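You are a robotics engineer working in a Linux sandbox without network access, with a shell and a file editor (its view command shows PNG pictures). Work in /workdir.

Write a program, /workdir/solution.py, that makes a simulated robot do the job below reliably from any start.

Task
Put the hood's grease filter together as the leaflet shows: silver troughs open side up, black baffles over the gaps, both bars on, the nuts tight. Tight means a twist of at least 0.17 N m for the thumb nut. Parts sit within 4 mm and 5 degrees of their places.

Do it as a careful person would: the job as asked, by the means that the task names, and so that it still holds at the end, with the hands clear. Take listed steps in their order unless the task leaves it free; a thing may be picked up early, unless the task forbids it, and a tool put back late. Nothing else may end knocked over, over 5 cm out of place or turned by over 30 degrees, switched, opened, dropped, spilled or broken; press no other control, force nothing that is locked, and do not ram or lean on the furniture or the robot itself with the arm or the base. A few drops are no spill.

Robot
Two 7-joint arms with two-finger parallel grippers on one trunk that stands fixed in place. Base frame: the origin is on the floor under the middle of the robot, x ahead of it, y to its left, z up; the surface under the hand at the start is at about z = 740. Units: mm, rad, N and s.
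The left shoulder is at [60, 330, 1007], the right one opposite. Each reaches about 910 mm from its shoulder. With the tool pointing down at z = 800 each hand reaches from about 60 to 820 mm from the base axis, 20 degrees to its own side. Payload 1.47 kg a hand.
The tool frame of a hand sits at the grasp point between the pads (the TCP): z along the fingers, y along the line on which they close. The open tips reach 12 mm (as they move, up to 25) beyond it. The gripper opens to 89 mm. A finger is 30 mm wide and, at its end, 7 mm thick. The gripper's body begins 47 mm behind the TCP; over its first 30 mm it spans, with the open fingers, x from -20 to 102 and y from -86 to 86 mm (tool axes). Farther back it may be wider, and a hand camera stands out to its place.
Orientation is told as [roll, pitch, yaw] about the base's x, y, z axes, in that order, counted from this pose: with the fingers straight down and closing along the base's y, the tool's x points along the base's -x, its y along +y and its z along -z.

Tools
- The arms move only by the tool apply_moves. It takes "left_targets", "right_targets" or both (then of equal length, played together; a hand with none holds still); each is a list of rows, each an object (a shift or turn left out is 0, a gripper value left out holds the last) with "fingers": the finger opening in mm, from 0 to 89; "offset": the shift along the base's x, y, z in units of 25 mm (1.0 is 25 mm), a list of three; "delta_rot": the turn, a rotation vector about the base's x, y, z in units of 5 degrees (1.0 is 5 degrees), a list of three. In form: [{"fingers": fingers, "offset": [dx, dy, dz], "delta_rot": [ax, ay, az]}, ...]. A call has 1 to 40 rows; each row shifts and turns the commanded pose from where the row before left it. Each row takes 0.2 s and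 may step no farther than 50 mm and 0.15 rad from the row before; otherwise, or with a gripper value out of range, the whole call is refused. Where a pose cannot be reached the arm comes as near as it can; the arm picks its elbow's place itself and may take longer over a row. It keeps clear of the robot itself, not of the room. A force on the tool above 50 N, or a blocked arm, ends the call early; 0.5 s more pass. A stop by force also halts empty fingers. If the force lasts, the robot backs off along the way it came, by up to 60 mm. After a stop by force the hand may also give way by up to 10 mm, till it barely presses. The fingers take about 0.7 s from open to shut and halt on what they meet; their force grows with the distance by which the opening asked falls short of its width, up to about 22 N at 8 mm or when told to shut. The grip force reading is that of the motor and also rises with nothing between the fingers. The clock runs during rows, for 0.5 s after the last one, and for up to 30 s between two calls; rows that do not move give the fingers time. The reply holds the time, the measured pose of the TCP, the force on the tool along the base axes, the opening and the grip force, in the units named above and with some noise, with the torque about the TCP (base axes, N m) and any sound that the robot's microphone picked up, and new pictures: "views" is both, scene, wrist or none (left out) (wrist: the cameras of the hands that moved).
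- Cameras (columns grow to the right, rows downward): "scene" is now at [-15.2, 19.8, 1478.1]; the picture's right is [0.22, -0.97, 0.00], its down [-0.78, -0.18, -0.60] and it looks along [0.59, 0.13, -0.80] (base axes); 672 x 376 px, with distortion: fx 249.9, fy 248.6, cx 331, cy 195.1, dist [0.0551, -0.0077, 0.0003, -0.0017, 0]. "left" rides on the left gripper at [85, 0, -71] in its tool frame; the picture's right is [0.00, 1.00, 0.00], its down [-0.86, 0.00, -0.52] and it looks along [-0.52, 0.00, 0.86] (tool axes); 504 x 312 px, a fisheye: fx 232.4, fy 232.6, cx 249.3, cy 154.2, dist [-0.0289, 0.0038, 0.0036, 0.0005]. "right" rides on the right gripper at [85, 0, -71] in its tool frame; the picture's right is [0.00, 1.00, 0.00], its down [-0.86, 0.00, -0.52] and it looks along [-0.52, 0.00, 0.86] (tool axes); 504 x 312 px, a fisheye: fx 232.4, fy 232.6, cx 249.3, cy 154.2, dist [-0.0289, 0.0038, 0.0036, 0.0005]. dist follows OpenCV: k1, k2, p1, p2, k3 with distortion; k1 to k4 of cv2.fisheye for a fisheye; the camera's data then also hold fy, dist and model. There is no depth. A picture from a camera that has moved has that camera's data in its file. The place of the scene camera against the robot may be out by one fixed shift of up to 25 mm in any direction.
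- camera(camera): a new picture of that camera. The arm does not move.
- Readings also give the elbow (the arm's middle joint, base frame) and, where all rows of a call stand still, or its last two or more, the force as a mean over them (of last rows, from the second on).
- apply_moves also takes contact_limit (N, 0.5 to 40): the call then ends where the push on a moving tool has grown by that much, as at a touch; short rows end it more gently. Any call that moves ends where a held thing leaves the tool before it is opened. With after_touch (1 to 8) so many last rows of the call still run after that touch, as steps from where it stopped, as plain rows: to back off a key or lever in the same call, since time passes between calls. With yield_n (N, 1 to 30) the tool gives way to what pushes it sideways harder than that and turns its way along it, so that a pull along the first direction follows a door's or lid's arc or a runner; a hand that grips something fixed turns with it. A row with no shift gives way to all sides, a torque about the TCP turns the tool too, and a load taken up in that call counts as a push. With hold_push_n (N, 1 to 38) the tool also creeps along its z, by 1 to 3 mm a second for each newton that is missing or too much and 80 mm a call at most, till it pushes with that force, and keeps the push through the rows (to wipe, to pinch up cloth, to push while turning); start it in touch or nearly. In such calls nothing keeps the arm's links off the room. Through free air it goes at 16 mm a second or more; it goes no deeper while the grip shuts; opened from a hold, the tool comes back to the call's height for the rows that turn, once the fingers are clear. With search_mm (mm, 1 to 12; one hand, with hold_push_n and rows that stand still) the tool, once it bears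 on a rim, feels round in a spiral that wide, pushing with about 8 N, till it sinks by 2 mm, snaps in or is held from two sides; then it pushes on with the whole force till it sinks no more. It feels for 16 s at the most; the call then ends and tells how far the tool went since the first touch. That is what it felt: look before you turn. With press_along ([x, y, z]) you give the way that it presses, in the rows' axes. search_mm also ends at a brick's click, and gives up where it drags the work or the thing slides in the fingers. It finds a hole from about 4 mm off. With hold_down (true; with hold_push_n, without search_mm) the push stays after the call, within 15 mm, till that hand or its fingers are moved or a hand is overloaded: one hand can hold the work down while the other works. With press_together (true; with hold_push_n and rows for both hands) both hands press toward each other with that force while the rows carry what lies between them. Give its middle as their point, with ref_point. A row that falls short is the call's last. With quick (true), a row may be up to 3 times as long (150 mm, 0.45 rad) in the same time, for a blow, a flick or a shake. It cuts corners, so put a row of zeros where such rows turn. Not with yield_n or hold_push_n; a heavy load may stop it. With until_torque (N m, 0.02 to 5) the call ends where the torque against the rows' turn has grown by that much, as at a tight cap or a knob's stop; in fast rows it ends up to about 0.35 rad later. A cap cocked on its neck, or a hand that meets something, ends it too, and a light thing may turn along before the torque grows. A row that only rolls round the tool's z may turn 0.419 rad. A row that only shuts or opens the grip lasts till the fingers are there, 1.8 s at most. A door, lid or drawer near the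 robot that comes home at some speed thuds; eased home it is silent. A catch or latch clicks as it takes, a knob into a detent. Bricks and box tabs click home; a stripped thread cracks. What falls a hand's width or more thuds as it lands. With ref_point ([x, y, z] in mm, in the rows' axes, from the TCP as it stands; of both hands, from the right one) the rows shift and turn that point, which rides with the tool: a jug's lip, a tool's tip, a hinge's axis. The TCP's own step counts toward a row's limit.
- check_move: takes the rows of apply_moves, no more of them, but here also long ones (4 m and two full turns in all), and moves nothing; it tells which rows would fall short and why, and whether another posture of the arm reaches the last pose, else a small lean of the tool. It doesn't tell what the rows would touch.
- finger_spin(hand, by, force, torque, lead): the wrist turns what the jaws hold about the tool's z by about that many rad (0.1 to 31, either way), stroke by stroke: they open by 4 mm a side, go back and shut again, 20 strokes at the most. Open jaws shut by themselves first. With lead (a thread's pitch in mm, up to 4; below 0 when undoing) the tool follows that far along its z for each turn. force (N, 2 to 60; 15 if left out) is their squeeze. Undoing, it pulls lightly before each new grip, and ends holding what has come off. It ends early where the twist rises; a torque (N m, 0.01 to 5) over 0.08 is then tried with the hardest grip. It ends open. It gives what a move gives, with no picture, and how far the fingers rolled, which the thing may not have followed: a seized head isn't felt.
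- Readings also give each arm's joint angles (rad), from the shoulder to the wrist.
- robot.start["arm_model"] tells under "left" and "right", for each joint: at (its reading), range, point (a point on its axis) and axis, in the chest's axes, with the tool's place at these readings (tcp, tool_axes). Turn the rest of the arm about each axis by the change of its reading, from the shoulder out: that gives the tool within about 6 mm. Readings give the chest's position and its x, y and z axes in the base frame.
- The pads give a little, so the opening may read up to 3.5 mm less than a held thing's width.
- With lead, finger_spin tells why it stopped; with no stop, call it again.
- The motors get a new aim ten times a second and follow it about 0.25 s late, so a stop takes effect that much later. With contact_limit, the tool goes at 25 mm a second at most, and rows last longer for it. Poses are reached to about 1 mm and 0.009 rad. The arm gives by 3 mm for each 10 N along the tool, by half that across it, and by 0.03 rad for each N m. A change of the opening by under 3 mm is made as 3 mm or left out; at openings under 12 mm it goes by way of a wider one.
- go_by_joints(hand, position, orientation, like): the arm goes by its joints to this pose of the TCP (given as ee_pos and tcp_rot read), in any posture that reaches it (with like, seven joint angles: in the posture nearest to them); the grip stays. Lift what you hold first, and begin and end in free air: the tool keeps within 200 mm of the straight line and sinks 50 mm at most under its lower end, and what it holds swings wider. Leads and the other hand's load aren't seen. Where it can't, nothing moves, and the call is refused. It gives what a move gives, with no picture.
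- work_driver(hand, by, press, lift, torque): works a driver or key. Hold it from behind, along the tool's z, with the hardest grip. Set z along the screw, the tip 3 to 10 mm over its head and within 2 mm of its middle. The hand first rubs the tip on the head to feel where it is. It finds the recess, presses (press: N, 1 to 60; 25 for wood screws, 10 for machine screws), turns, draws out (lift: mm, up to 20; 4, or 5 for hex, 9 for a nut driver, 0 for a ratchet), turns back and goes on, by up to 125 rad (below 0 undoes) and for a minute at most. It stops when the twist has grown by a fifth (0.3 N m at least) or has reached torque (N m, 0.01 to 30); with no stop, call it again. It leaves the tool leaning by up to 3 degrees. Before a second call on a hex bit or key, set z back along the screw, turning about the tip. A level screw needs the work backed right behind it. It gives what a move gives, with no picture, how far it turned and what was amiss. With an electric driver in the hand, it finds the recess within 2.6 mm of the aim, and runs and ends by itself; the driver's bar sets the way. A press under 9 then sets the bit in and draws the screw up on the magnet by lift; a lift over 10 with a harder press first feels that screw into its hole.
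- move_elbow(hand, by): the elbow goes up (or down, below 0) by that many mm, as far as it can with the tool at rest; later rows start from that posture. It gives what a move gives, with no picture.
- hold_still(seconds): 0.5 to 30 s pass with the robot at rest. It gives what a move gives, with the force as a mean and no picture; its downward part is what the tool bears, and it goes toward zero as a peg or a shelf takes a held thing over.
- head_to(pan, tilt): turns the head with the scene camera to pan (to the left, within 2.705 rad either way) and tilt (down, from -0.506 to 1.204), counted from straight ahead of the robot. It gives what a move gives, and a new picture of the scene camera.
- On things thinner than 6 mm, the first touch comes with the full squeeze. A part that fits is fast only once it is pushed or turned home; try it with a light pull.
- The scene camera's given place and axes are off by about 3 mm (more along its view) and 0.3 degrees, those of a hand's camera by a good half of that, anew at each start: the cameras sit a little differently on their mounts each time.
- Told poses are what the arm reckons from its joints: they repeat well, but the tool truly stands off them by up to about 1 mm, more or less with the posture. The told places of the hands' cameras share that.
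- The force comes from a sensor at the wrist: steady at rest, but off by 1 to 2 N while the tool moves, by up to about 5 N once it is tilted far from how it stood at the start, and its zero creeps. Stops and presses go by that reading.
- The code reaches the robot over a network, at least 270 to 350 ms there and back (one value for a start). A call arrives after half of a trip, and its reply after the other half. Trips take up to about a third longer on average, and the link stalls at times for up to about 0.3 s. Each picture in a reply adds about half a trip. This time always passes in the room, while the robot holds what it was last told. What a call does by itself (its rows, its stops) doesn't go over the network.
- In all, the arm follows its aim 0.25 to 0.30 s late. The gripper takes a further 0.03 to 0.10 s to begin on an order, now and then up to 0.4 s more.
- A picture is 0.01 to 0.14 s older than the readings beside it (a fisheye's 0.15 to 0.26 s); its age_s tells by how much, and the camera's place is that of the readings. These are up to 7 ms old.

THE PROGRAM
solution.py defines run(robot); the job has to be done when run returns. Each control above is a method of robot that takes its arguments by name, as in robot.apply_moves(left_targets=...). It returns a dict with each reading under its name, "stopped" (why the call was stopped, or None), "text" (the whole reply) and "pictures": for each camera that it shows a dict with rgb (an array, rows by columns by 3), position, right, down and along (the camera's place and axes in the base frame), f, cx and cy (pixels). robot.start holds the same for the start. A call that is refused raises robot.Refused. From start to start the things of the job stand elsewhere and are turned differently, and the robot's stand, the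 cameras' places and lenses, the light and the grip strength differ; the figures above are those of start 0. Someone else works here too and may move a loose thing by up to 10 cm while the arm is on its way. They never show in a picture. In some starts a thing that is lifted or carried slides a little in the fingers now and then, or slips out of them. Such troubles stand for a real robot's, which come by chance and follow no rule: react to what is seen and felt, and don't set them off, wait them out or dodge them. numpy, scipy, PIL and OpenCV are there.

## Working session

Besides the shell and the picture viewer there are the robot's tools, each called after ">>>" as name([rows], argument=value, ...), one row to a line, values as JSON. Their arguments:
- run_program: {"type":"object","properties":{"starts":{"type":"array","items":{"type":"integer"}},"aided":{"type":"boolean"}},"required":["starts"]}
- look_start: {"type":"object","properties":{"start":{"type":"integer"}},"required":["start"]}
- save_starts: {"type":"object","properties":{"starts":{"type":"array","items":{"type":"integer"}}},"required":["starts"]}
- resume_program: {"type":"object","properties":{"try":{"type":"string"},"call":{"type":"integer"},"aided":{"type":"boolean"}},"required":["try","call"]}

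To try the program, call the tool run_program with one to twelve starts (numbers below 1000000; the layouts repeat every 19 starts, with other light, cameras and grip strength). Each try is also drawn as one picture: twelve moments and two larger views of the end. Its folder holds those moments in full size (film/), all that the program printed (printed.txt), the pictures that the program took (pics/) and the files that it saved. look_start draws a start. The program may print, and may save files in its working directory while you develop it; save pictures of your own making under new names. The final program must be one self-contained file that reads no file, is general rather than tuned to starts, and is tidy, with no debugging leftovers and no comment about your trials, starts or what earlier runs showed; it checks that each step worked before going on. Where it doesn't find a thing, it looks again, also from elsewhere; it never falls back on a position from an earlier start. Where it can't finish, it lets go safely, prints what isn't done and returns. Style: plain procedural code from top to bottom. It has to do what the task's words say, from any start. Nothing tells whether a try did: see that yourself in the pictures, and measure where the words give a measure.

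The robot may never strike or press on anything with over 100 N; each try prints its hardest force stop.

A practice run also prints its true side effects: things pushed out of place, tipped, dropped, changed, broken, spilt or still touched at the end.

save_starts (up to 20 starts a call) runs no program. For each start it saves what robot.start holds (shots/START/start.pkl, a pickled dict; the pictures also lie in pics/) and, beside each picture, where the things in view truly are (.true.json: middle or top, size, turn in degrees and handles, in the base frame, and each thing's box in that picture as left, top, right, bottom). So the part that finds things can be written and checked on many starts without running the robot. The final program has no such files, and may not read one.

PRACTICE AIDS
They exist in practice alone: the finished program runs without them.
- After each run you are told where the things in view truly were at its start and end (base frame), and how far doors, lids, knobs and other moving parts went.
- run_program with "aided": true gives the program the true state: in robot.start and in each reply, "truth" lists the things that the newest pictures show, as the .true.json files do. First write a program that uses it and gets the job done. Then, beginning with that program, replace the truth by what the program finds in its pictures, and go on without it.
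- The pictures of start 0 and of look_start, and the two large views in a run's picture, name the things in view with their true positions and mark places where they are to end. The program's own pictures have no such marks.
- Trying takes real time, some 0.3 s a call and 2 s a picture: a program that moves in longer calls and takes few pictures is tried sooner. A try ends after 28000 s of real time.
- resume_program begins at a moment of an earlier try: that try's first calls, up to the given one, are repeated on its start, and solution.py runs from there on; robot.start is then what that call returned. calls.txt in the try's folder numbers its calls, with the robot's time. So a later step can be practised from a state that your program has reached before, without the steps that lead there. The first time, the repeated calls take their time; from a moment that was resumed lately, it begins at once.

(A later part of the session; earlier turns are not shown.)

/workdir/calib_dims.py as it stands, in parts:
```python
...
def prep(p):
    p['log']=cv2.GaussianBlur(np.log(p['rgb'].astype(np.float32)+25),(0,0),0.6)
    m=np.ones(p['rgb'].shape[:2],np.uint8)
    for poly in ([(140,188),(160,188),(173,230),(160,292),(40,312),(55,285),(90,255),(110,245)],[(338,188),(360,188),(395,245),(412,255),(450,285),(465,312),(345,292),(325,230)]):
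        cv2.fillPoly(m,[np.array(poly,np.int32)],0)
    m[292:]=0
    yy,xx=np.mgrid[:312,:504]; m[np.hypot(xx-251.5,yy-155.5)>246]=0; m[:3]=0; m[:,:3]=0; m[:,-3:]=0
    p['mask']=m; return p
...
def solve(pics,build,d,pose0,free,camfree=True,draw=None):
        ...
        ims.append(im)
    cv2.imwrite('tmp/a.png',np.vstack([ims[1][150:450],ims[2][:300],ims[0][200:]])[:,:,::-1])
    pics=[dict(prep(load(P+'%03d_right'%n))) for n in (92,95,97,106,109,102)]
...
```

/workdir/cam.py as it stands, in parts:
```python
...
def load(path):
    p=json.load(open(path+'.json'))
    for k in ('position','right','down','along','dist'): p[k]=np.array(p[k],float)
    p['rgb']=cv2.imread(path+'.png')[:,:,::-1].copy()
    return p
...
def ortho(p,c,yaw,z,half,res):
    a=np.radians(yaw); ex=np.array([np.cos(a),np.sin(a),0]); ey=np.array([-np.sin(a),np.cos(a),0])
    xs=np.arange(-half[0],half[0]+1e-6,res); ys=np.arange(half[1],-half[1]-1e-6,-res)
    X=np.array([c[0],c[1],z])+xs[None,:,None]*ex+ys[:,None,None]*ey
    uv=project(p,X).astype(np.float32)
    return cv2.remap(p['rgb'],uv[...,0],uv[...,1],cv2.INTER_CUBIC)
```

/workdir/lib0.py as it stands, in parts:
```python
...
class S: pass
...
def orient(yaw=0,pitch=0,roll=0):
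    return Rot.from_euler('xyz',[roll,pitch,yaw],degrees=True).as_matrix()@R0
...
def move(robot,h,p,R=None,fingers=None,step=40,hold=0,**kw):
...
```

>>> run_program(starts=[2], aided=true)

```text
start 2: the program ran to its end; ended at 59 s after 41 calls; force stops 0; side effects: none; picture: runs/006_start2/film.png
truly, at the start (base frame, mm): filter frame middle [655.0, 10.0, 759.0], turned 163.0 degrees; silver trough middle [525.0, 279.0, 756.0], turned -1.0 degrees; silver trough middle [585.0, 278.0, 756.0], turned -1.0 degrees; silver trough middle [645.0, 278.0, 756.0], turned -1.0 degrees; silver trough middle [705.0, 277.0, 756.0], turned -1.0 degrees; silver trough middle [765.0, 276.0, 756.0], turned -1.0 degrees; black baffle middle [602.0, -258.0, 755.0], turned 1.0 degrees; black baffle middle [662.0, -257.0, 755.0], turned 1.0 degrees; black baffle middle [736.0, -235.0, 755.0], turned -177.0 degrees; black baffle middle [782.0, -254.0, 755.0], turned 1.0 degrees; clamp bar middle [728.0, 405.0, 759.0], turned 176.0 degrees; clamp bar middle [522.0, -387.0, 759.0], turned 0.0 degrees; thumb nut middle [546.0, -171.0, 755.0], turned -15.0 degrees; thumb nut middle [507.0, -165.0, 755.0], turned -149.0 degrees; thumb nut middle [507.0, -228.0, 755.0], turned -93.0 degrees; thumb nut middle [539.0, -276.0, 755.0], turned -32.0 degrees
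truly, at the end (base frame, mm): filter frame middle [535.0, 9.0, 759.0], turned 163.0 degrees; silver trough middle [525.0, 279.0, 756.0], turned -1.0 degrees; silver trough middle [585.0, 278.0, 756.0], turned -1.0 degrees; silver trough middle [645.0, 278.0, 756.0], turned -1.0 degrees; silver trough middle [705.0, 277.0, 756.0], turned -1.0 degrees; silver trough middle [765.0, 276.0, 756.0], turned -1.0 degrees; black baffle middle [602.0, -258.0, 755.0], turned 1.0 degrees; black baffle middle [662.0, -257.0, 755.0], turned 1.0 degrees; black baffle middle [736.0, -235.0, 755.0], turned -177.0 degrees; black baffle middle [782.0, -254.0, 755.0], turned 1.0 degrees; clamp bar middle [728.0, 405.0, 759.0], turned 176.0 degrees; clamp bar middle [522.0, -387.0, 759.0], turned 0.0 degrees; thumb nut middle [546.0, -171.0, 755.0], turned -15.0 degrees; thumb nut middle [507.0, -165.0, 755.0], turned -149.0 degrees; thumb nut middle [507.0, -228.0, 755.0], turned -93.0 degrees; thumb nut middle [539.0, -276.0, 755.0], turned -32.0 degrees
 0.   ] [0.475, 0.497, -0.087, 1.688, 0.045, 0.958, -1.192]
(0, 0, -5, 0) err [ 0.6 -0.3  0.2] [-0.002 -0.004  0.   ] [0.475, 0.506, -0.086, 1.688, 0.045, 0.948, -1.194]
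(0, 0, -5, 0) err [ 0.8 -0.1  0.7] [-0.003 -0.004  0.   ] [0.473, 0.513, -0.086, 1.693, 0.047, 0.937, -1.194]
(0, 0, -5, 0) err [ 0.8 -0.2  0.3] [-0.002 -0.004  0.   ] [0.473, 0.52, -0.084, 1.698, 0.047, 0.925, -1.194]
(0, 0, -5, 0) err [ 0.3 -0.1  0.2] [-0.002 -0.004  0.   ] [0.471, 0.525, -0.082, 1.703, 0.047, 0.913, -1.194]
(0, 0, 20, 0) err [0.5 0.5 0.3] [-0.002 -0.004  0.   ] [0.469, 0.497, -0.082, 1.686, 0.042, 0.958, -1.192]
(0, 0, -20, 0) err [ 0.8 -0.2  1.2] [-0.003 -0.004  0.   ] [0.466, 0.525, -0.077, 1.702, 0.044, 0.915, -1.192]
(0, 0, 20, 0) err [-0.6  0.3 -0.6] [ 0.002 -0.003  0.   ] [0.466, 0.499, -0.077, 1.686, 0.04, 0.96, -1.19]
(0, 0, -20, 0) err [ 0.9 -0.6  1. ] [ 0.    -0.002  0.002] [0.461, 0.527, -0.072, 1.698, 0.044, 0.918, -1.192]
(-1, 0, 0, 0) err [ 0.5 -0.4  0.6] [ 0.    -0.002  0.   ] [0.463, 0.524, -0.07, 1.703, 0.044, 0.916, -1.19]
(0, -1, 0, 0) err [0.4 0.7 0.4] [ 0.002 -0.002  0.   ] [0.463, 0.525, -0.072, 1.703, 0.044, 0.916, -1.19]
(0, 0, 0, -0.4) err [ 0.2 -0.5  0.4] [ 0.002 -0.002 -0.002] [0.463, 0.525, -0.068, 1.702, 0.042, 0.916, -1.197]
(0, 0, 0, 0) err [ 0.2 -0.5  0.4] [ 0.002 -0.002 -0.002] [0.463, 0.525, -0.068, 1.702, 0.042, 0.916, -1.197]
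{'position': array([599.5,  13.5, 911.5]), 'right': array([-1.0e+00,  2.2e-03,  6.0e-04]), 'down': array([0.0022, 0.8553, 0.5181]), 'along': array([ 6.000e-04,  5.181e-01, -8.553e-01]), 'f': 232.4, 'cx': 249.3, 'cy': 154.2, 'fy': 232.6, 'dist': array([-0.0289,  0.0038,  0.0036,  0.0005]), 'model': 'fisheye', 'age_s': 0.231} [599.4, 99.8, 839.8] [0.002, -0.002, 1.567]
left to [528.3  48.7 830. ] at [528.8  50.  829.4] rot err 0.006 F [-0.3, 0.0, 0.3] w 24.7 stop None t 37.4
left to [528.3  48.7 770. ] at [527.5  48.2 770.3] rot err 0.003 F [-0.1, -0.2, 0.2] w 24.7 stop None t 40.7
left to [528.3  48.7 770. ] at [528.4  48.3 770.8] rot err 0.005 F [-1.1, 0.4, 2.5] w 5.3 stop None t 42.6
[509.7, 48.6, 770.9] [2.5, 0.5, 2.0] [0.27, -0.19, 0.12] 5.3
[489.1, 48.6, 770.6] [2.6, 0.4, 2.4] [-0.14, -0.04, 0.03] 4.9
[469.8, 48.7, 770.5] [2.4, 0.3, 2.5] [0.23, -0.11, 0.18] 4.9
[448.5, 49.0, 770.4] [1.9, 0.3, 0.8] [-0.13, -0.03, 0.09] 4.9
[428.8, 48.4, 770.6] [2.0, 0.1, 0.2] [-0.32, 0.09, 0.07] 5.3
[409.1, 48.2, 770.6] [1.1, -0.3, -0.2] [-0.21, -0.01, -0.03] 4.9
[408.3, 48.7, 772.5] [-0.1, 0.2, -3.7] [-0.14, 0.08, -0.13] 4.9
```

```bash
cd /workdir; cat > exp4.py <<'E'
def run(robot):
    S.r=robot.start
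    move(robot,'left',[400,400,1050],orient(30))
    move(robot,'right',[590,-30,830],orient(-80))
    r=S.r
    log=[]
    steps=[(0,0,0,0)]*2+[(0.3,0,0,0)]*4+[(0,0.3,0,0)]*4+[(0,0,0,0.1)]*3+[(0,0,-5,0)]*4+[(0,0,20,0),(0,0,-20,0),(-1,0,0,0),(0,-1,0,0),(0,0,0,-.4),(0,0,0,0)]
    for s in steps:
        r=robot.apply_moves(right_targets=[{'offset':[s[0]/25,s[1]/25,s[2]/25],'delta_rot':[0,0,s[3]/5]}],views='wrist')
        log.append((s,r))
    pickle.dump(log,open('log.pkl','wb'))
E
cat lib0.py exp4.py > solution.py
```

```text
(no output)
```

>>> run_program(starts=[1], aided=true)

```text
start 1: the program ran to its end; ended at 35 s after 25 calls; force stops 0; side effects: none; picture: runs/007_start1/film.png
truly, at the start (base frame, mm): filter frame middle [581.0, 11.0, 759.0], turned 10.0 degrees; silver trough middle [458.0, 247.0, 755.0], turned -146.0 degrees; silver trough middle [565.0, 265.0, 756.0], turned 0.0 degrees; silver trough middle [625.0, 265.0, 756.0], turned 0.0 degrees; silver trough middle [685.0, 265.0, 756.0], turned 0.0 degrees; silver trough middle [745.0, 265.0, 756.0], turned 0.0 degrees; black baffle middle [565.0, -240.0, 755.0], turned -176.0 degrees; black baffle middle [615.0, -283.0, 755.0], turned 1.0 degrees; black baffle middle [673.0, -243.0, 755.0], turned -174.0 degrees; black baffle middle [735.0, -279.0, 755.0], turned 1.0 degrees; clamp bar middle [630.0, 403.0, 759.0], turned 0.0 degrees; clamp bar middle [623.0, -420.0, 759.0], turned 1.0 degrees; thumb nut middle [678.0, -370.0, 755.0], turned -179.0 degrees; thumb nut middle [494.0, -261.0, 755.0], turned -89.0 degrees; thumb nut middle [446.0, -259.0, 752.0], turned -86.0 degrees; thumb nut middle [478.0, -354.0, 755.0], turned -174.0 degrees
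truly, at the end (base frame, mm): filter frame middle [581.0, 11.0, 759.0], turned 10.0 degrees; silver trough middle [458.0, 247.0, 755.0], turned -146.0 degrees; silver trough middle [565.0, 265.0, 756.0], turned 0.0 degrees; silver trough middle [625.0, 265.0, 756.0], turned 0.0 degrees; silver trough middle [685.0, 265.0, 756.0], turned 0.0 degrees; silver trough middle [745.0, 265.0, 756.0], turned 0.0 degrees; black baffle middle [565.0, -240.0, 755.0], turned -176.0 degrees; black baffle middle [615.0, -283.0, 755.0], turned 1.0 degrees; black baffle middle [673.0, -243.0, 755.0], turned -174.0 degrees; black baffle middle [735.0, -279.0, 755.0], turned 1.0 degrees; clamp bar middle [630.0, 403.0, 759.0], turned 0.0 degrees; clamp bar middle [623.0, -420.0, 759.0], turned 1.0 degrees; thumb nut middle [678.0, -370.0, 755.0], turned -179.0 degrees; thumb nut middle [494.0, -261.0, 755.0], turned -89.0 degrees; thumb nut middle [446.0, -259.0, 752.0], turned -86.0 degrees; thumb nut middle [478.0, -354.0, 755.0], turned -174.0 degrees
left to [ 400  400 1050] at [ 400.3  399.  1049.8] rot err 0.004 F [0.0, 0.0, -0.3] w 88.7 stop None t 3.1
right to [590 -30 830] at [590.7 -30.3 830.3] rot err 0.005 F [0.8, 0.0, 0.5] w 88.7 stop None t 6.0
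```

```bash
cd /workdir; ls runs/007_start1; cat > an4.py <<'E'
from calib_dims import *
import pickle,io,contextlib
log=pickle.load(open('runs/007_start1/log.pkl','rb'))
d=dict(X=135,Y=100,H=23.6,xi=130.3,yi=96,bx=112,by=70,ly=72,lz=3.2,pitch=48,tw=6.1,ty0=77.1,ty1=95.5,tz=21.4,bw=8,Hr=22.5)
cum=np.zeros(4); r0=log[0][1]
for s,r in log:
    cum+=s; p=dict(r['pictures']['right'])
    C=np.stack([p['right'],p['down'],p['along']],1); dt=np.array([0.35,-1.09,1.8]); p['position']=p['position']+C@dt
    C=C@Rot.from_rotvec(np.radians([-.05,.05,.13])).as_matrix(); p['right'],p['down'],p['along']=C.T
    with contextlib.redirect_stdout(io.StringIO()):
        dd,(R,t),Q=solve([prep(p)],frame,d,(Rot.from_euler('z',9.7,degrees=True).as_matrix(),np.array([581.4,11,740.5])),[],camfree=False)
    q=r['pictures']['right']; q0=r0['pictures']['right']
    print(s,'ee-cmd',np.round(np.array(r['right_ee_pos'])-r0['right_ee_pos']-cum[:3],1),np.round(np.array(r['right_tcp_rot'])-r0['right_tcp_rot']-[0,0,np.radians(cum[3])],3),'cam-cmd',np.round(q['position']-q0['position']-cum[:3],1),np.round(q['along']-q0['along'],4),'frame',t.round(2),np.degrees(np.arctan2(R[1,0],R[0,0])).round(2))
E
python3 an4.py
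```

```text
calls.txt
film
film.png
log.pkl
pics
printed.txt
solution.py
(0, 0, 0, 0) ee-cmd [0. 0. 0.] [0. 0. 0.] cam-cmd [0. 0. 0.] [0. 0. 0.] frame [581.27  10.49 740.75] 9.77
(0, 0, 0, 0) ee-cmd [0.1 0.  0.1] [0. 0. 0.] cam-cmd [0.  0.  0.1] [0.     0.0001 0.    ] frame [581.22  10.64 740.72] 9.73
(0.3, 0, 0, 0) ee-cmd [-0.3  0.1  0.1] [0. 0. 0.] cam-cmd [-0.3  0.1  0.1] [0.     0.0001 0.    ] frame [581.23  10.68 740.71] 9.75
(0.3, 0, 0, 0) ee-cmd [-0.5  0.   0.1] [0. 0. 0.] cam-cmd [-0.6  0.   0.1] [0.     0.0001 0.    ] frame [581.21  10.62 740.73] 9.75
(0.3, 0, 0, 0) ee-cmd [-0.   0.2  0.4] [0. 0. 0.] cam-cmd [0.2 0.2 0. ] [0.     0.0001 0.    ] frame [581.35  10.8  740.6 ] 9.77
(0.3, 0, 0, 0) ee-cmd [-0.3  0.1  0.4] [0. 0. 0.] cam-cmd [-0.1  0.1  0.1] [0.0001 0.0001 0.    ] frame [581.4   10.7  740.73] 9.76
(0, 0.3, 0, 0) ee-cmd [-0.3 -0.2  0.4] [0. 0. 0.] cam-cmd [-0.1 -0.1  0.1] [0.0001 0.0001 0.    ] frame [581.38  10.76 740.79] 9.78
(0, 0.3, 0, 0) ee-cmd [-0.3 -0.5  0.4] [0. 0. 0.] cam-cmd [-0.1 -0.5  0.1] [0.     0.0001 0.    ] frame [581.4   10.65 740.77] 9.77
(0, 0.3, 0, 0) ee-cmd [-0.4  0.2  0.2] [0. 0. 0.] cam-cmd [-0.3  0.3  0. ] [ 0.0002 -0.0002  0.    ] frame [581.14  10.66 740.62] 9.75
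(0, 0.3, 0, 0) ee-cmd [-0.4 -0.2  0.2] [0. 0. 0.] cam-cmd [-0.3 -0.1  0. ] [ 0.0001 -0.0001  0.    ] frame [581.06  10.74 740.6 ] 9.77
(0, 0, 0, 0.1) ee-cmd [-0.4 -0.2  0.2] [ 0.     0.    -0.002] cam-cmd [-0.3 -0.1  0. ] [ 0.0001 -0.0001  0.    ] frame [581.11  10.74 740.61] 9.76
(0, 0, 0, 0.1) ee-cmd [-0.4 -0.2  0.2] [ 0.     0.    -0.003] cam-cmd [-0.3 -0.1  0. ] [ 0.0001 -0.0001  0.    ] frame [581.1   10.71 740.64] 9.77
(0, 0, 0, 0.1) ee-cmd [-0.4 -0.2  0.2] [ 0.     0.    -0.005] cam-cmd [-0.3 -0.1  0. ] [ 0.0002 -0.0001  0.    ] frame [581.11  10.73 740.63] 9.76
(0, 0, -5, 0) ee-cmd [-0.1 -0.2  0.7] [ 0.     0.    -0.005] cam-cmd [-0.1  0.   0.5] [-0.0003  0.     -0.0001] frame [581.73  11.08 740.98] 9.71
(0, 0, -5, 0) ee-cmd [0.1 0.1 1.1] [ 0.     0.    -0.005] cam-cmd [-0.   0.2  0.8] [ 0.0002  0.0004 -0.0002] frame [581.2   10.6  740.61] 9.72
(0, 0, -5, 0) ee-cmd [0.1 0.1 0.3] [ 0.     0.    -0.005] cam-cmd [0.1 0.4 0.1] [-0.0005 -0.0001  0.0001] frame [581.41  10.8  740.69] 9.72
(0, 0, -5, 0) ee-cmd [ 0.1 -0.   0.3] [-0.002  0.    -0.005] cam-cmd [0.3 0.3 0.1] [-0.0008 -0.0004  0.0001] frame [581.61  10.6  740.96] 9.71
(0, 0, 20, 0) ee-cmd [-0.3  0.1  0.3] [ 0.     0.    -0.003] cam-cmd [-0.6  0.1  0. ] [0.0005 0.     0.0001] frame [581.3   10.79 741.01] 9.76
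(0, 0, -20, 0) ee-cmd [0.1 0.1 0.7] [ 0.     0.    -0.005] cam-cmd [-0.2  0.1  0.5] [-0.0008  0.0003 -0.0003] frame [582.29  11.19 741.57] 9.71
(-1, 0, 0, 0) ee-cmd [-0.2  0.2  0.9] [ 0.     0.    -0.003] cam-cmd [-0.4  0.3  0.6] [ 0.0006  0.0004 -0.0002] frame [581.08  10.96 740.86] 9.76
(0, -1, 0, 0) ee-cmd [-0.1 -0.   0.8] [ 0.     0.    -0.005] cam-cmd [-0.3  0.2  0.5] [0.0002 0.0002 0.    ] frame [581.09  10.89 740.77] 9.71
(0, 0, 0, -0.4) ee-cmd [-0.2  0.1  0.8] [0.    0.    0.002] cam-cmd [-0.4  0.3  0.5] [0.0001 0.0001 0.    ] frame [580.97  10.98 740.64] 9.76
(0, 0, 0, 0) ee-cmd [-0.2  0.1  0.8] [0.    0.    0.002] cam-cmd [-0.3  0.3  0.5] [0.0001 0.0001 0.    ] frame [581.08  10.95 740.64] 9.77
```

```bash
cd /workdir; cat > exp5.py <<'E'
def run(robot):
    S.r=robot.start
    move(robot,'left',[400,400,1050],orient(30))
    move(robot,'right',[590,-30,830],orient(-80))
    r=S.r
    cum=np.zeros(4)
    steps=[(0,0,0,0)]+[(0,0,0,0.1)]*9+[(0,0,0,-0.1)]*9+[(0,0,0,2),(0,0,0,-2),(0,0,0,1),(0,0,0,-1),(0,0,0,.5),(0,0,0,-.5)]+[(0,.25,0,0)]*6+[(0,-.25,0,0)]*6+[(.25,0,0,0)]*4+[(-.25,0,0,0)]*4
    q0=None
    for s in steps:
        r=robot.apply_moves(right_targets=[{'offset':[s[0]/25,s[1]/25,s[2]/25],'delta_rot':[0,0,s[3]/5]},{}],views='wrist')
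        cum+=s; q=r['pictures']['right']
        C=np.stack([q['right'],q['down'],q['along']],1); a=np.radians(31.1)
        M=np.array([[0,1,0],[-np.cos(a),0,-np.sin(a)],[-np.sin(a),0,np.cos(a)]]).T
        R=C@M.T; t=q['position']-R@[85,0,-71]
        if q0 is None: q0=(R,t)
        print(np.round(cum,2),'got',np.round(t-q0[1],2),np.round(np.degrees(Rot.from_matrix(R@q0[0].T).as_rotvec()),2),r['right_joint angles'])
E
cat lib0.py exp5.py > solution.py
```

```text
(no output)
```

>>> run_program(starts=[20], aided=true)

```text
start 20: the program ran to its end; ended at 69 s after 47 calls; force stops 0; side effects: none; picture: runs/008_start20/film.png
truly, at the start (base frame, mm): filter frame middle [581.0, 11.0, 759.0], turned 10.0 degrees; silver trough middle [458.0, 246.0, 755.0], turned -146.0 degrees; silver trough middle [565.0, 265.0, 756.0], turned 0.0 degrees; silver trough middle [625.0, 265.0, 756.0], turned 0.0 degrees; silver trough middle [685.0, 265.0, 756.0], turned 0.0 degrees; silver trough middle [745.0, 265.0, 756.0], turned 0.0 degrees; black baffle middle [565.0, -240.0, 755.0], turned -176.0 degrees; black baffle middle [615.0, -283.0, 755.0], turned 1.0 degrees; black baffle middle [673.0, -243.0, 755.0], turned -174.0 degrees; black baffle middle [735.0, -280.0, 755.0], turned 1.0 degrees; clamp bar middle [630.0, 403.0, 759.0], turned 0.0 degrees; clamp bar middle [623.0, -421.0, 759.0], turned 1.0 degrees; thumb nut middle [678.0, -370.0, 755.0], turned -179.0 degrees; thumb nut middle [494.0, -261.0, 755.0], turned -89.0 degrees; thumb nut middle [445.0, -259.0, 752.0], turned -86.0 degrees; thumb nut middle [477.0, -354.0, 755.0], turned -174.0 degrees
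truly, at the end (base frame, mm): filter frame middle [581.0, 11.0, 759.0], turned 10.0 degrees; silver trough middle [458.0, 246.0, 755.0], turned -146.0 degrees; silver trough middle [565.0, 265.0, 756.0], turned 0.0 degrees; silver trough middle [625.0, 265.0, 756.0], turned 0.0 degrees; silver trough middle [685.0, 265.0, 756.0], turned 0.0 degrees; silver trough middle [745.0, 265.0, 756.0], turned 0.0 degrees; black baffle middle [565.0, -240.0, 755.0], turned -176.0 degrees; black baffle middle [615.0, -283.0, 755.0], turned 1.0 degrees; black baffle middle [673.0, -243.0, 755.0], turned -174.0 degrees; black baffle middle [735.0, -280.0, 755.0], turned 1.0 degrees; clamp bar middle [630.0, 403.0, 759.0], turned 0.0 degrees; clamp bar middle [623.0, -421.0, 759.0], turned 1.0 degrees; thumb nut middle [678.0, -370.0, 755.0], turned -179.0 degrees; thumb nut middle [494.0, -261.0, 755.0], turned -89.0 degrees; thumb nut middle [445.0, -259.0, 752.0], turned -86.0 degrees; thumb nut middle [477.0, -354.0, 755.0], turned -174.0 degrees
] got [ 0.14  0.16 -0.08] [-0.01 -0.09  0.72] [-1.925, -1.803, 0.859, 1.972, 1.508, 2.314, 3.051]
[0. 0. 0. 0.] got [-0.17  0.43 -0.53] [-0.03 -0.11  0.23] [-1.944, -1.826, 0.838, 1.974, 1.529, 2.34, 3.06]
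[0.   0.25 0.   0.  ] got [-0.16  0.5  -0.  ] [-0.05 -0.13  0.22] [-1.957, -1.838, 0.824, 1.972, 1.541, 2.358, 3.058]
[0.  0.5 0.  0. ] got [-0.07  0.57 -0.06] [-0.01 -0.11  0.23] [-1.969, -1.852, 0.81, 1.972, 1.553, 2.374, 3.058]
[0.   0.75 0.   0.  ] got [-0.26  0.38 -0.08] [-0.05 -0.14  0.2 ] [-1.984, -1.866, 0.794, 1.972, 1.567, 2.393, 3.058]
[0. 1. 0. 0.] got [-0.14  0.53 -0.12] [-0.03 -0.14  0.22] [-1.983, -1.866, 0.794, 1.972, 1.567, 2.393, 3.058]
[0.   1.25 0.   0.  ] got [-0.14  0.53 -0.12] [-0.03 -0.14  0.22] [-1.983, -1.866, 0.794, 1.972, 1.567, 2.393, 3.058]
[0.  1.5 0.  0. ] got [-0.96  1.72 -0.42] [ 0.03 -0.1   0.24] [-1.969, -1.855, 0.808, 1.974, 1.555, 2.377, 3.06]
[0.   1.25 0.   0.  ] got [-0.93  1.55 -0.33] [-0.   -0.06  0.22] [-1.979, -1.866, 0.794, 1.974, 1.564, 2.393, 3.06]
[0. 1. 0. 0.] got [-0.92  1.59 -0.35] [ 0.03 -0.07  0.22] [-1.979, -1.866, 0.796, 1.974, 1.566, 2.393, 3.06]
[0.   0.75 0.   0.  ] got [ 0.15  0.55 -0.05] [-0.01 -0.12  0.23] [-1.983, -1.864, 0.796, 1.972, 1.566, 2.389, 3.058]
[0.  0.5 0.  0. ] got [ 0.05  0.53 -0.05] [-0.02 -0.12  0.22] [-1.983, -1.864, 0.796, 1.972, 1.566, 2.389, 3.058]
[0.   0.25 0.   0.  ] got [ 0.11  0.63 -0.15] [ 0.04 -0.08  0.24] [-1.967, -1.848, 0.813, 1.972, 1.552, 2.372, 3.058]
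[0. 0. 0. 0.] got [ 0.12  0.44 -0.07] [-0.02 -0.1   0.23] [-1.953, -1.834, 0.829, 1.972, 1.538, 2.353, 3.058]
[0.25 0.   0.   0.  ] got [ 0.13  0.44 -0.07] [-0.02 -0.1   0.23] [-1.953, -1.834, 0.827, 1.972, 1.538, 2.353, 3.058]
[0.5 0.  0.  0. ] got [ 0.12  0.56 -0.08] [-0.01 -0.09  0.23] [-1.965, -1.848, 0.815, 1.972, 1.55, 2.368, 3.058]
[0.75 0.   0.   0.  ] got [ 0.12  0.45 -0.08] [-0.01 -0.1   0.23] [-1.965, -1.847, 0.815, 1.972, 1.55, 2.368, 3.058]
[1. 0. 0. 0.] got [ 0.13  0.42 -0.05] [-0.03 -0.11  0.22] [-1.979, -1.861, 0.799, 1.972, 1.562, 2.386, 3.058]
[0.75 0.   0.   0.  ] got [ 0.13  0.45 -0.08] [-0.01 -0.11  0.23] [-1.979, -1.861, 0.801, 1.972, 1.562, 2.386, 3.058]
[0.5 0.  0.  0. ] got [ 0.13  0.55 -0.08] [-0.01 -0.1   0.23] [-1.979, -1.861, 0.801, 1.972, 1.562, 2.386, 3.058]
[0.25 0.   0.   0.  ] got [ 0.13  0.45 -0.08] [-0.01 -0.1   0.23] [-1.979, -1.861, 0.801, 1.972, 1.562, 2.386, 3.058]
[0. 0. 0. 0.] got [ 0.13  0.45 -0.08] [-0.01 -0.1   0.23] [-1.979, -1.861, 0.801, 1.972, 1.562, 2.386, 3.058]
```

```bash
cd /workdir; cut -c1-75 runs/008_start20/printed.txt
```

```text
left to [ 400  400 1050] at [ 399.9  398.7 1050.1] rot err 0.004 F [0.0, -0
right to [590 -30 830] at [ 498.  -218.7  959.9] rot err 0.776 F [0.1, 0.4,
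[0. 0. 0. 0.] got [0. 0. 0.] [0. 0. 0.] [-1.958, -1.836, 0.824, 1.969, 1.53
[0.  0.  0.  0.1] got [-0.19  0.03 -0.11] [ 0.02 -0.    0.01] [-1.937, -1.8
[0.  0.  0.  0.2] got [-0.18 -0.03 -0.06] [-0.02 -0.02 -0.  ] [-1.925, -1.8
[0.  0.  0.  0.3] got [-0.21  0.25  0.02] [0.04 0.03 0.5 ] [-1.899, -1.77, 
[0.  0.  0.  0.4] got [-0.21  0.2  -0.05] [0.01 0.03 0.5 ] [-1.899, -1.77, 
[0.  0.  0.  0.5] got [-0.2   0.21 -0.05] [0.01 0.02 0.5 ] [-1.899, -1.77, 
[0.  0.  0.  0.6] got [-0.21  0.21 -0.05] [0.01 0.03 0.5 ] [-1.899, -1.77, 
[0.  0.  0.  0.7] got [-0.2   0.21 -0.05] [0.01 0.02 0.5 ] [-1.899, -1.77, 
[0.  0.  0.  0.8] got [-0.21  0.39  0.25] [-0.01  0.05  0.99] [-1.897, -1.7
[0.  0.  0.  0.9] got [-0.21  0.37  0.25] [-0.01  0.04  0.98] [-1.897, -1.7
[0.  0.  0.  0.8] got [-0.21  0.37  0.25] [-0.01  0.04  0.98] [-1.897, -1.7
[0.  0.  0.  0.7] got [-0.21  0.37  0.25] [-0.01  0.04  0.99] [-1.897, -1.7
[0.  0.  0.  0.6] got [-0.44  0.34  0.07] [-0.02  0.03  0.47] [-1.897, -1.7
[0.  0.  0.  0.5] got [-0.43  0.24  0.07] [-0.02  0.03  0.48] [-1.897, -1.7
[0.  0.  0.  0.4] got [-0.42  0.25  0.07] [-0.02  0.03  0.48] [-1.897, -1.7
[0.  0.  0.  0.3] got [-0.43  0.24  0.07] [-0.02  0.03  0.48] [-1.897, -1.7
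[0.  0.  0.  0.2] got [-0.36  0.31 -0.03] [-0.05 -0.02  0.49] [-1.908, -1.7
[0.  0.  0.  0.1] got [-0.41  0.3   0.12] [-0.04  0.01  0.47] [-1.922, -1.7
[0. 0. 0. 0.] got [-0.43  0.57 -0.21] [-0.    0.01 -0.02] [-1.941, -1.82, 0
[0. 0. 0. 2.] got [0.1  0.26 0.24] [-0.03 -0.02  2.22] [-1.925, -1.803, 0.8
[0. 0. 0. 0.] got [-0.02  0.2   0.12] [-0.05 -0.08  0.22] [-1.946, -1.826, 
[0. 0. 0. 1.] got [ 0.13 -0.07 -0.45] [0.04 0.   0.98] [-1.925, -1.801, 0.8
[0. 0. 0. 0.] got [-0.07  0.57 -0.36] [-0.   -0.03  0.23] [-1.941, -1.82, 0
[0.  0.  0.  0.5] got [ 0.14  0.16 -0.08] [-0.01 -0.09  0.72] [-1.925, -1.8
[0. 0. 0. 0.] got [-0.17  0.43 -0.53] [-0.03 -0.11  0.23] [-1.944, -1.826, 
[0.   0.25 0.   0.  ] got [-0.16  0.5  -0.  ] [-0.05 -0.13  0.22] [-1.957, 
[0.  0.5 0.  0. ] got [-0.07  0.57 -0.06] [-0.01 -0.11  0.23] [-1.969, -1.8
[0.   0.75 0.   0.  ] got [-0.26  0.38 -0.08] [-0.05 -0.14  0.2 ] [-1.984, 
[0. 1. 0. 0.] got [-0.14  0.53 -0.12] [-0.03 -0.14  0.22] [-1.983, -1.866, 
[0.   1.25 0.   0.  ] got [-0.14  0.53 -0.12] [-0.03 -0.14  0.22] [-1.983, 
[0.  1.5 0.  0. ] got [-0.96  1.72 -0.42] [ 0.03 -0.1   0.24] [-1.969, -1.8
[0.   1.25 0.   0.  ] got [-0.93  1.55 -0.33] [-0.   -0.06  0.22] [-1.979, 
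[0. 1. 0. 0.] got [-0.92  1.59 -0.35] [ 0.03 -0.07  0.22] [-1.979, -1.866, 
[0.   0.75 0.   0.  ] got [ 0.15  0.55 -0.05] [-0.01 -0.12  0.23] [-1.983, 
[0.  0.5 0.  0. ] got [ 0.05  0.53 -0.05] [-0.02 -0.12  0.22] [-1.983, -1.8
[0.   0.25 0.   0.  ] got [ 0.11  0.63 -0.15] [ 0.04 -0.08  0.24] [-1.967, 
[0. 0. 0. 0.] got [ 0.12  0.44 -0.07] [-0.02 -0.1   0.23] [-1.953, -1.834, 
[0.25 0.   0.   0.  ] got [ 0.13  0.44 -0.07] [-0.02 -0.1   0.23] [-1.953, 
[0.5 0.  0.  0. ] got [ 0.12  0.56 -0.08] [-0.01 -0.09  0.23] [-1.965, -1.8
[0.75 0.   0.   0.  ] got [ 0.12  0.45 -0.08] [-0.01 -0.1   0.23] [-1.965, 
[1. 0. 0. 0.] got [ 0.13  0.42 -0.05] [-0.03 -0.11  0.22] [-1.979, -1.861, 
[0.75 0.   0.   0.  ] got [ 0.13  0.45 -0.08] [-0.01 -0.11  0.23] [-1.979, 
[0.5 0.  0.  0. ] got [ 0.13  0.55 -0.08] [-0.01 -0.1   0.23] [-1.979, -1.8
[0.25 0.   0.   0.  ] got [ 0.13  0.45 -0.08] [-0.01 -0.1   0.23] [-1.979, 
[0. 0. 0. 0.] got [ 0.13  0.45 -0.08] [-0.01 -0.1   0.23] [-1.979, -1.861, 
```

```bash
cd /workdir; python3 - <<'E'
import pickle,numpy as np
from scipy.spatial.transform import Rotation as Rot
for s in list(range(0,39,1)):
    st=pickle.load(open(f'shots/{s}/start.pkl','rb'))
    print(s,np.round(st['left_joint angles'],1),np.round(st['right_joint angles'],1),round(st['left_elbow'][2]),round(st['right_elbow'][2]),np.round(st['left_tcp_rot'],1)[2],np.round(st['right_tcp_rot'],1)[2])
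def fk(m,q):
    R=np.eye(3);t=np.zeros(3);pts=[]
    for p,a,q0,qq in zip(m['point'],m['axis'],m['at'],q):
        pts.append((R@p+t,R@a))
        r=Rot.from_rotvec(np.array(a)/np.linalg.norm(a)*(qq-q0)).as_matrix(); t=t+R@(p-r@p); R=R@r
    return R@m['tcp']+t,R@np.array(m['tool_axes']).T,pts
for s in (0,20):
  st=pickle.load(open(f'shots/{s}/start.pkl','rb'))
  for h in ('left','right'):
    p,R,pts=fk(st['arm_model'][h],np.zeros(7)); print(h,p.round(1),R.round(2).tolist()); print([(a.round(0).tolist(),b.round(1).tolist()) for a,b in pts])
E
```

```text
0 [ 0.7 -0.2 -0.2  2.2 -0.   1.2 -2.7] [ 1.1 -0.5 -0.6  2.1 -0.3  1.5 -2.5] 1304 1280 0.0 0.0
1 [ 0.9 -0.3 -0.2  2.1 -0.1  1.4 -2.5] [ 1.3 -0.7 -0.8  2.2 -0.5  1.5 -2.4] 1303 1256 0.0 0.0
2 [ 0.5 -0.1  0.   2.   0.   1.3 -2.6] [ 1.3 -0.7 -0.8  2.2 -0.5  1.5 -2.4] 1304 1254 0.0 0.0
3 [ 2.2 -0.8 -1.6  1.7 -0.8  1.5 -2.5] [ 2.  -0.8 -1.4  1.8 -0.8  1.5 -2.4] 1214 1210 0.0 0.0
4 [ 0.7 -0.3 -0.   2.  -0.   1.4 -2.5] [ 2.  -0.7 -1.6  1.8 -0.7  1.4 -2.6] 1304 1227 0.0 0.0
5 [ 1.3 -0.4 -0.8  2.2 -0.3  1.3 -2.5] [ 1.6 -0.6 -1.   2.  -0.5  1.5 -2.4] 1290 1266 -0.0 0.0
6 [ 0.7 -0.2 -0.2  2.1 -0.1  1.3 -2.7] [ 1.4 -0.6 -0.8  2.1 -0.4  1.6 -2.4] 1304 1264 0.0 -0.0
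7 [ 0.5 -0.1  0.   2.   0.   1.3 -2.6] [ 1.4 -0.6 -0.8  2.2 -0.4  1.5 -2.4] 1304 1266 0.0 0.0
8 [ 1.1 -0.3 -0.4  2.  -0.1  1.4 -2.4] [ 1.4 -0.6 -0.8  2.2 -0.4  1.4 -2.4] 1299 1269 0.0 0.0
9 [ 0.4  0.1  0.2  1.9 -0.   1.2 -2.5] [-1.3 -0.3  1.   2.1  0.3  1.2  2.7] 1296 1297 0.0 0.0
10 [ 1.2 -0.3 -0.6  2.  -0.2  1.4 -2.6] [ 1.3 -0.7 -0.8  2.1 -0.4  1.5 -2.4] 1300 1260 0.0 0.0
11 [ 0.8 -0.2 -0.1  2.  -0.   1.4 -2.4] [ 1.4 -0.6 -0.8  2.1 -0.4  1.5 -2.4] 1304 1266 0.0 0.0
12 [ 1.1 -0.3 -0.4  2.1 -0.1  1.4 -2.4] [ 1.4 -0.5 -0.8  2.1 -0.4  1.4 -2.4] 1299 1278 0.0 0.0
13 [ 0.3  0.   0.2  1.9 -0.   1.2 -2.6] [ 1.4 -0.6 -0.8  2.1 -0.4  1.5 -2.4] 1298 1273 0.0 0.0
14 [-0.4  0.2  0.7  1.8 -0.2  1.2 -2.8] [ 1.6 -0.6 -1.1  2.1 -0.6  1.3 -2.4] 1282 1259 0.0 0.0
15 [ 1.1 -0.4 -0.4  2.  -0.1  1.5 -2.4] [ 1.6 -0.4 -1.4  2.  -0.5  1.2 -2.8] 1298 1274 0.0 0.0
16 [ 0.7 -0.2 -0.2  2.  -0.   1.3 -2.6] [ 1.4 -0.6 -0.8  2.1 -0.4  1.4 -2.4] 1304 1271 0.0 0.0
17 [ 0.7 -0.3 -0.2  2.1 -0.1  1.3 -2.7] [ 1.5 -0.3 -0.9  2.  -0.2  1.4 -2.5] 1303 1297 0.0 -0.0
18 [ 0.7 -0.3 -0.3  2.2 -0.1  1.2 -2.7] [ 1.4 -0.6 -0.8  2.1 -0.4  1.4 -2.4] 1303 1275 0.0 0.0
19 [ 0.9 -0.3 -0.4  2.  -0.1  1.3 -2.6] [ 1.7 -0.5 -1.   1.9 -0.4  1.5 -2.4] 1303 1277 0.0 0.0
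20 [ 0.5 -0.1  0.   1.9  0.   1.3 -2.6] [-1.  -0.5  0.7  2.1  0.3  1.5  2.7] 1303 1279 0.0 -0.0
21 [ 1.1 -0.4 -0.4  2.1 -0.1  1.4 -2.4] [ 1.4 -0.6 -0.8  2.  -0.4  1.5 -2.4] 1298 1275 0.0 0.0
22 [ 0.8 -0.2 -0.4  2.1 -0.1  1.2 -2.6] [-0.7 -0.3 -0.1  2.  -0.   1.4  2.4] 1304 1303 0.0 0.0
23 [ 0.8 -0.3 -0.1  2.  -0.   1.4 -2.5] [ 1.2 -0.5 -0.9  2.1 -0.4  1.3 -2.7] 1303 1282 0.0 0.0
24 [ 0.9 -0.3 -0.5  2.  -0.2  1.4 -2.6] [-1.   0.5  1.4  1.8 -0.5  1.3 -2.6] 1299 1263 0.0 0.0
25 [ 0.7 -0.2 -0.2  2.  -0.1  1.3 -2.7] [ 1.3 -0.7 -0.7  2.1 -0.5  1.6 -2.4] 1304 1253 0.0 -0.0
26 [ 0.7 -0.1 -0.2  2.  -0.   1.2 -2.6] [ 1.5 -0.8 -0.9  2.1 -0.6  1.7 -2.4] 1304 1235 0.0 0.0
27 [ 0.8 -0.3 -0.1  2.1 -0.   1.4 -2.5] [ 1.4 -0.6 -0.8  2.2 -0.4  1.4 -2.4] 1302 1273 0.0 0.0
28 [ 0.6 -0.1  0.2  1.9  0.   1.3 -2.4] [-1.1 -0.7  0.8  2.3  0.5  1.4  2.7] 1304 1258 0.0 0.0
29 [ 0.5 -0.   0.1  2.   0.   1.2 -2.6] [ 1.6 -0.7 -1.1  2.2 -0.6  1.4 -2.4] 1302 1254 0.0 0.0
30 [ 0.7 -0.2 -0.2  2.1 -0.   1.2 -2.6] [ 1.4 -0.4 -1.   2.1 -0.4  1.3 -2.6] 1304 1286 0.0 0.0
31 [ 1.9 -0.5 -1.4  2.  -0.5  1.3 -2.4] [ 1.4 -0.6 -0.8  2.1 -0.4  1.5 -2.4] 1267 1271 0.0 0.0
32 [ 0.7 -0.2 -0.   2.  -0.   1.4 -2.5] [ 1.3 -0.7 -0.8  2.2 -0.5  1.5 -2.4] 1304 1261 0.0 0.0
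33 [ 0.7 -0.2 -0.2  2.1 -0.1  1.2 -2.7] [ 1.4 -0.5 -0.8  2.  -0.4  1.5 -2.4] 1304 1278 0.0 0.0
34 [ 0.5 -0.1  0.1  2.1  0.   1.1 -2.6] [ 1.4 -0.6 -0.8  2.2 -0.4  1.4 -2.4] 1303 1272 0.0 0.0
35 [ 0.8 -0.2 -0.3  2.  -0.1  1.3 -2.6] [ 1.2 -0.5 -0.9  2.1 -0.4  1.4 -2.8] 1304 1280 -0.0 0.0
36 [ 0.7 -0.3 -0.3  2.1 -0.1  1.4 -2.7] [ 1.4 -0.5 -0.8  2.1 -0.4  1.4 -2.4] 1300 1276 0.0 0.0
37 [ 0.7 -0.3 -0.2  2.1 -0.1  1.3 -2.7] [ 1.6 -0.7 -1.1  2.2 -0.6  1.4 -2.3] 1303 1245 -0.0 0.0
38 [ 0.9 -0.3 -0.2  2.1 -0.1  1.4 -2.5] [ 1.5 -0.6 -1.   2.  -0.5  1.6 -2.5] 1301 1262 0.0 0.0
left [-40.8 330.  882.2] [[-1.0, -0.0, 0.0], [0.0, -1.0, 0.0], [0.0, 0.0, 1.0]]
[([60.0, 330.0, 0.0], [0.0, 0.0, -1.0]), ([60.0, 330.0, 0.0], [0.0, 1.0, 0.0]), ([60.0, 330.0, 293.0], [-0.0, 0.0, -1.0]), ([113.0, 330.0, 293.0], [-0.0, 1.0, -0.0]), ([35.0, 330.0, 635.0], [-0.0, -0.0, -1.0]), ([35.0, 330.0, 635.0], [-0.0, 1.0, -0.0]), ([-41.0, 330.0, 732.0], [-0.0, -0.0, -1.0])]
right [ -40.9 -329.9  882.2] [[-1.0, -0.0, 0.0], [0.0, -1.0, -0.0], [0.0, -0.0, 1.0]]
[([60.0, -330.0, 0.0], [0.0, 0.0, 1.0]), ([60.0, -330.0, 0.0], [0.0, 1.0, 0.0]), ([60.0, -330.0, 293.0], [-0.0, 0.0, 1.0]), ([113.0, -330.0, 293.0], [0.0, 1.0, -0.0]), ([35.0, -330.0, 635.0], [0.0, 0.0, 1.0]), ([35.0, -330.0, 635.0], [0.0, 1.0, -0.0]), ([-41.0, -330.0, 732.0], [0.0, -0.0, 1.0])]
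left [-40.9 330.  882.4] [[-1.0, 0.0, -0.0], [-0.0, -1.0, -0.0], [-0.0, -0.0, 1.0]]
[([60.0, 330.0, 0.0], [0.0, 0.0, -1.0]), ([60.0, 330.0, 0.0], [0.0, 1.0, 0.0]), ([60.0, 330.0, 293.0], [0.0, -0.0, -1.0]), ([113.0, 330.0, 293.0], [0.0, 1.0, -0.0]), ([35.0, 330.0, 636.0], [0.0, -0.0, -1.0]), ([35.0, 330.0, 636.0], [-0.0, 1.0, -0.0]), ([-41.0, 330.0, 733.0], [0.0, 0.0, -1.0])]
right [ -41.  -330.   882.2] [[-1.0, -0.0, -0.0], [0.0, -1.0, -0.0], [0.0, -0.0, 1.0]]
[([60.0, -330.0, 0.0], [0.0, 0.0, 1.0]), ([60.0, -330.0, 0.0], [0.0, 1.0, 0.0]), ([60.0, -330.0, 293.0], [-0.0, -0.0, 1.0]), ([113.0, -330.0, 293.0], [0.0, 1.0, 0.0]), ([35.0, -330.0, 635.0], [-0.0, -0.0, 1.0]), ([35.0, -330.0, 635.0], [0.0, 1.0, 0.0]), ([-41.0, -330.0, 732.0], [-0.0, -0.0, 1.0])]
```

```bash
cd /workdir; python3 - <<'E'
from cam import *
ims=[]
for s in [0,1,2,3,5,9,14,17,12]:
    p=load(f'shots/{s}/pics/000_scene'); o=ortho(p,(620,30),-90,742,(700,520),3)
    for x in range(200,1101,100):
        v=int((1140-x)/3); cv2.line(o,(0,v),(466,v),(0,255,0) if x%500==0 else (0,120,0),1) if x in(300,900) else None; cv2.putText(o,str(x),(0,v+3),0,0.3,(0,255,0),1)
    for y in range(-600,601,200):
        u=int((730-y)/3); cv2.putText(o,str(y),(u-10,340),0,0.3,(0,255,0),1); cv2.line(o,(u,325),(u,331),(0,255,0),1)
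    cv2.putText(o,str(s),(40,14),0,0.5,(255,255,0),1); ims.append(o)
cv2.imwrite('tmp/a.png',np.vstack([np.hstack(ims[i*3:i*3+3]) for i in range(3)])[:,:,::-1])
E
```

```text
(no output)
```

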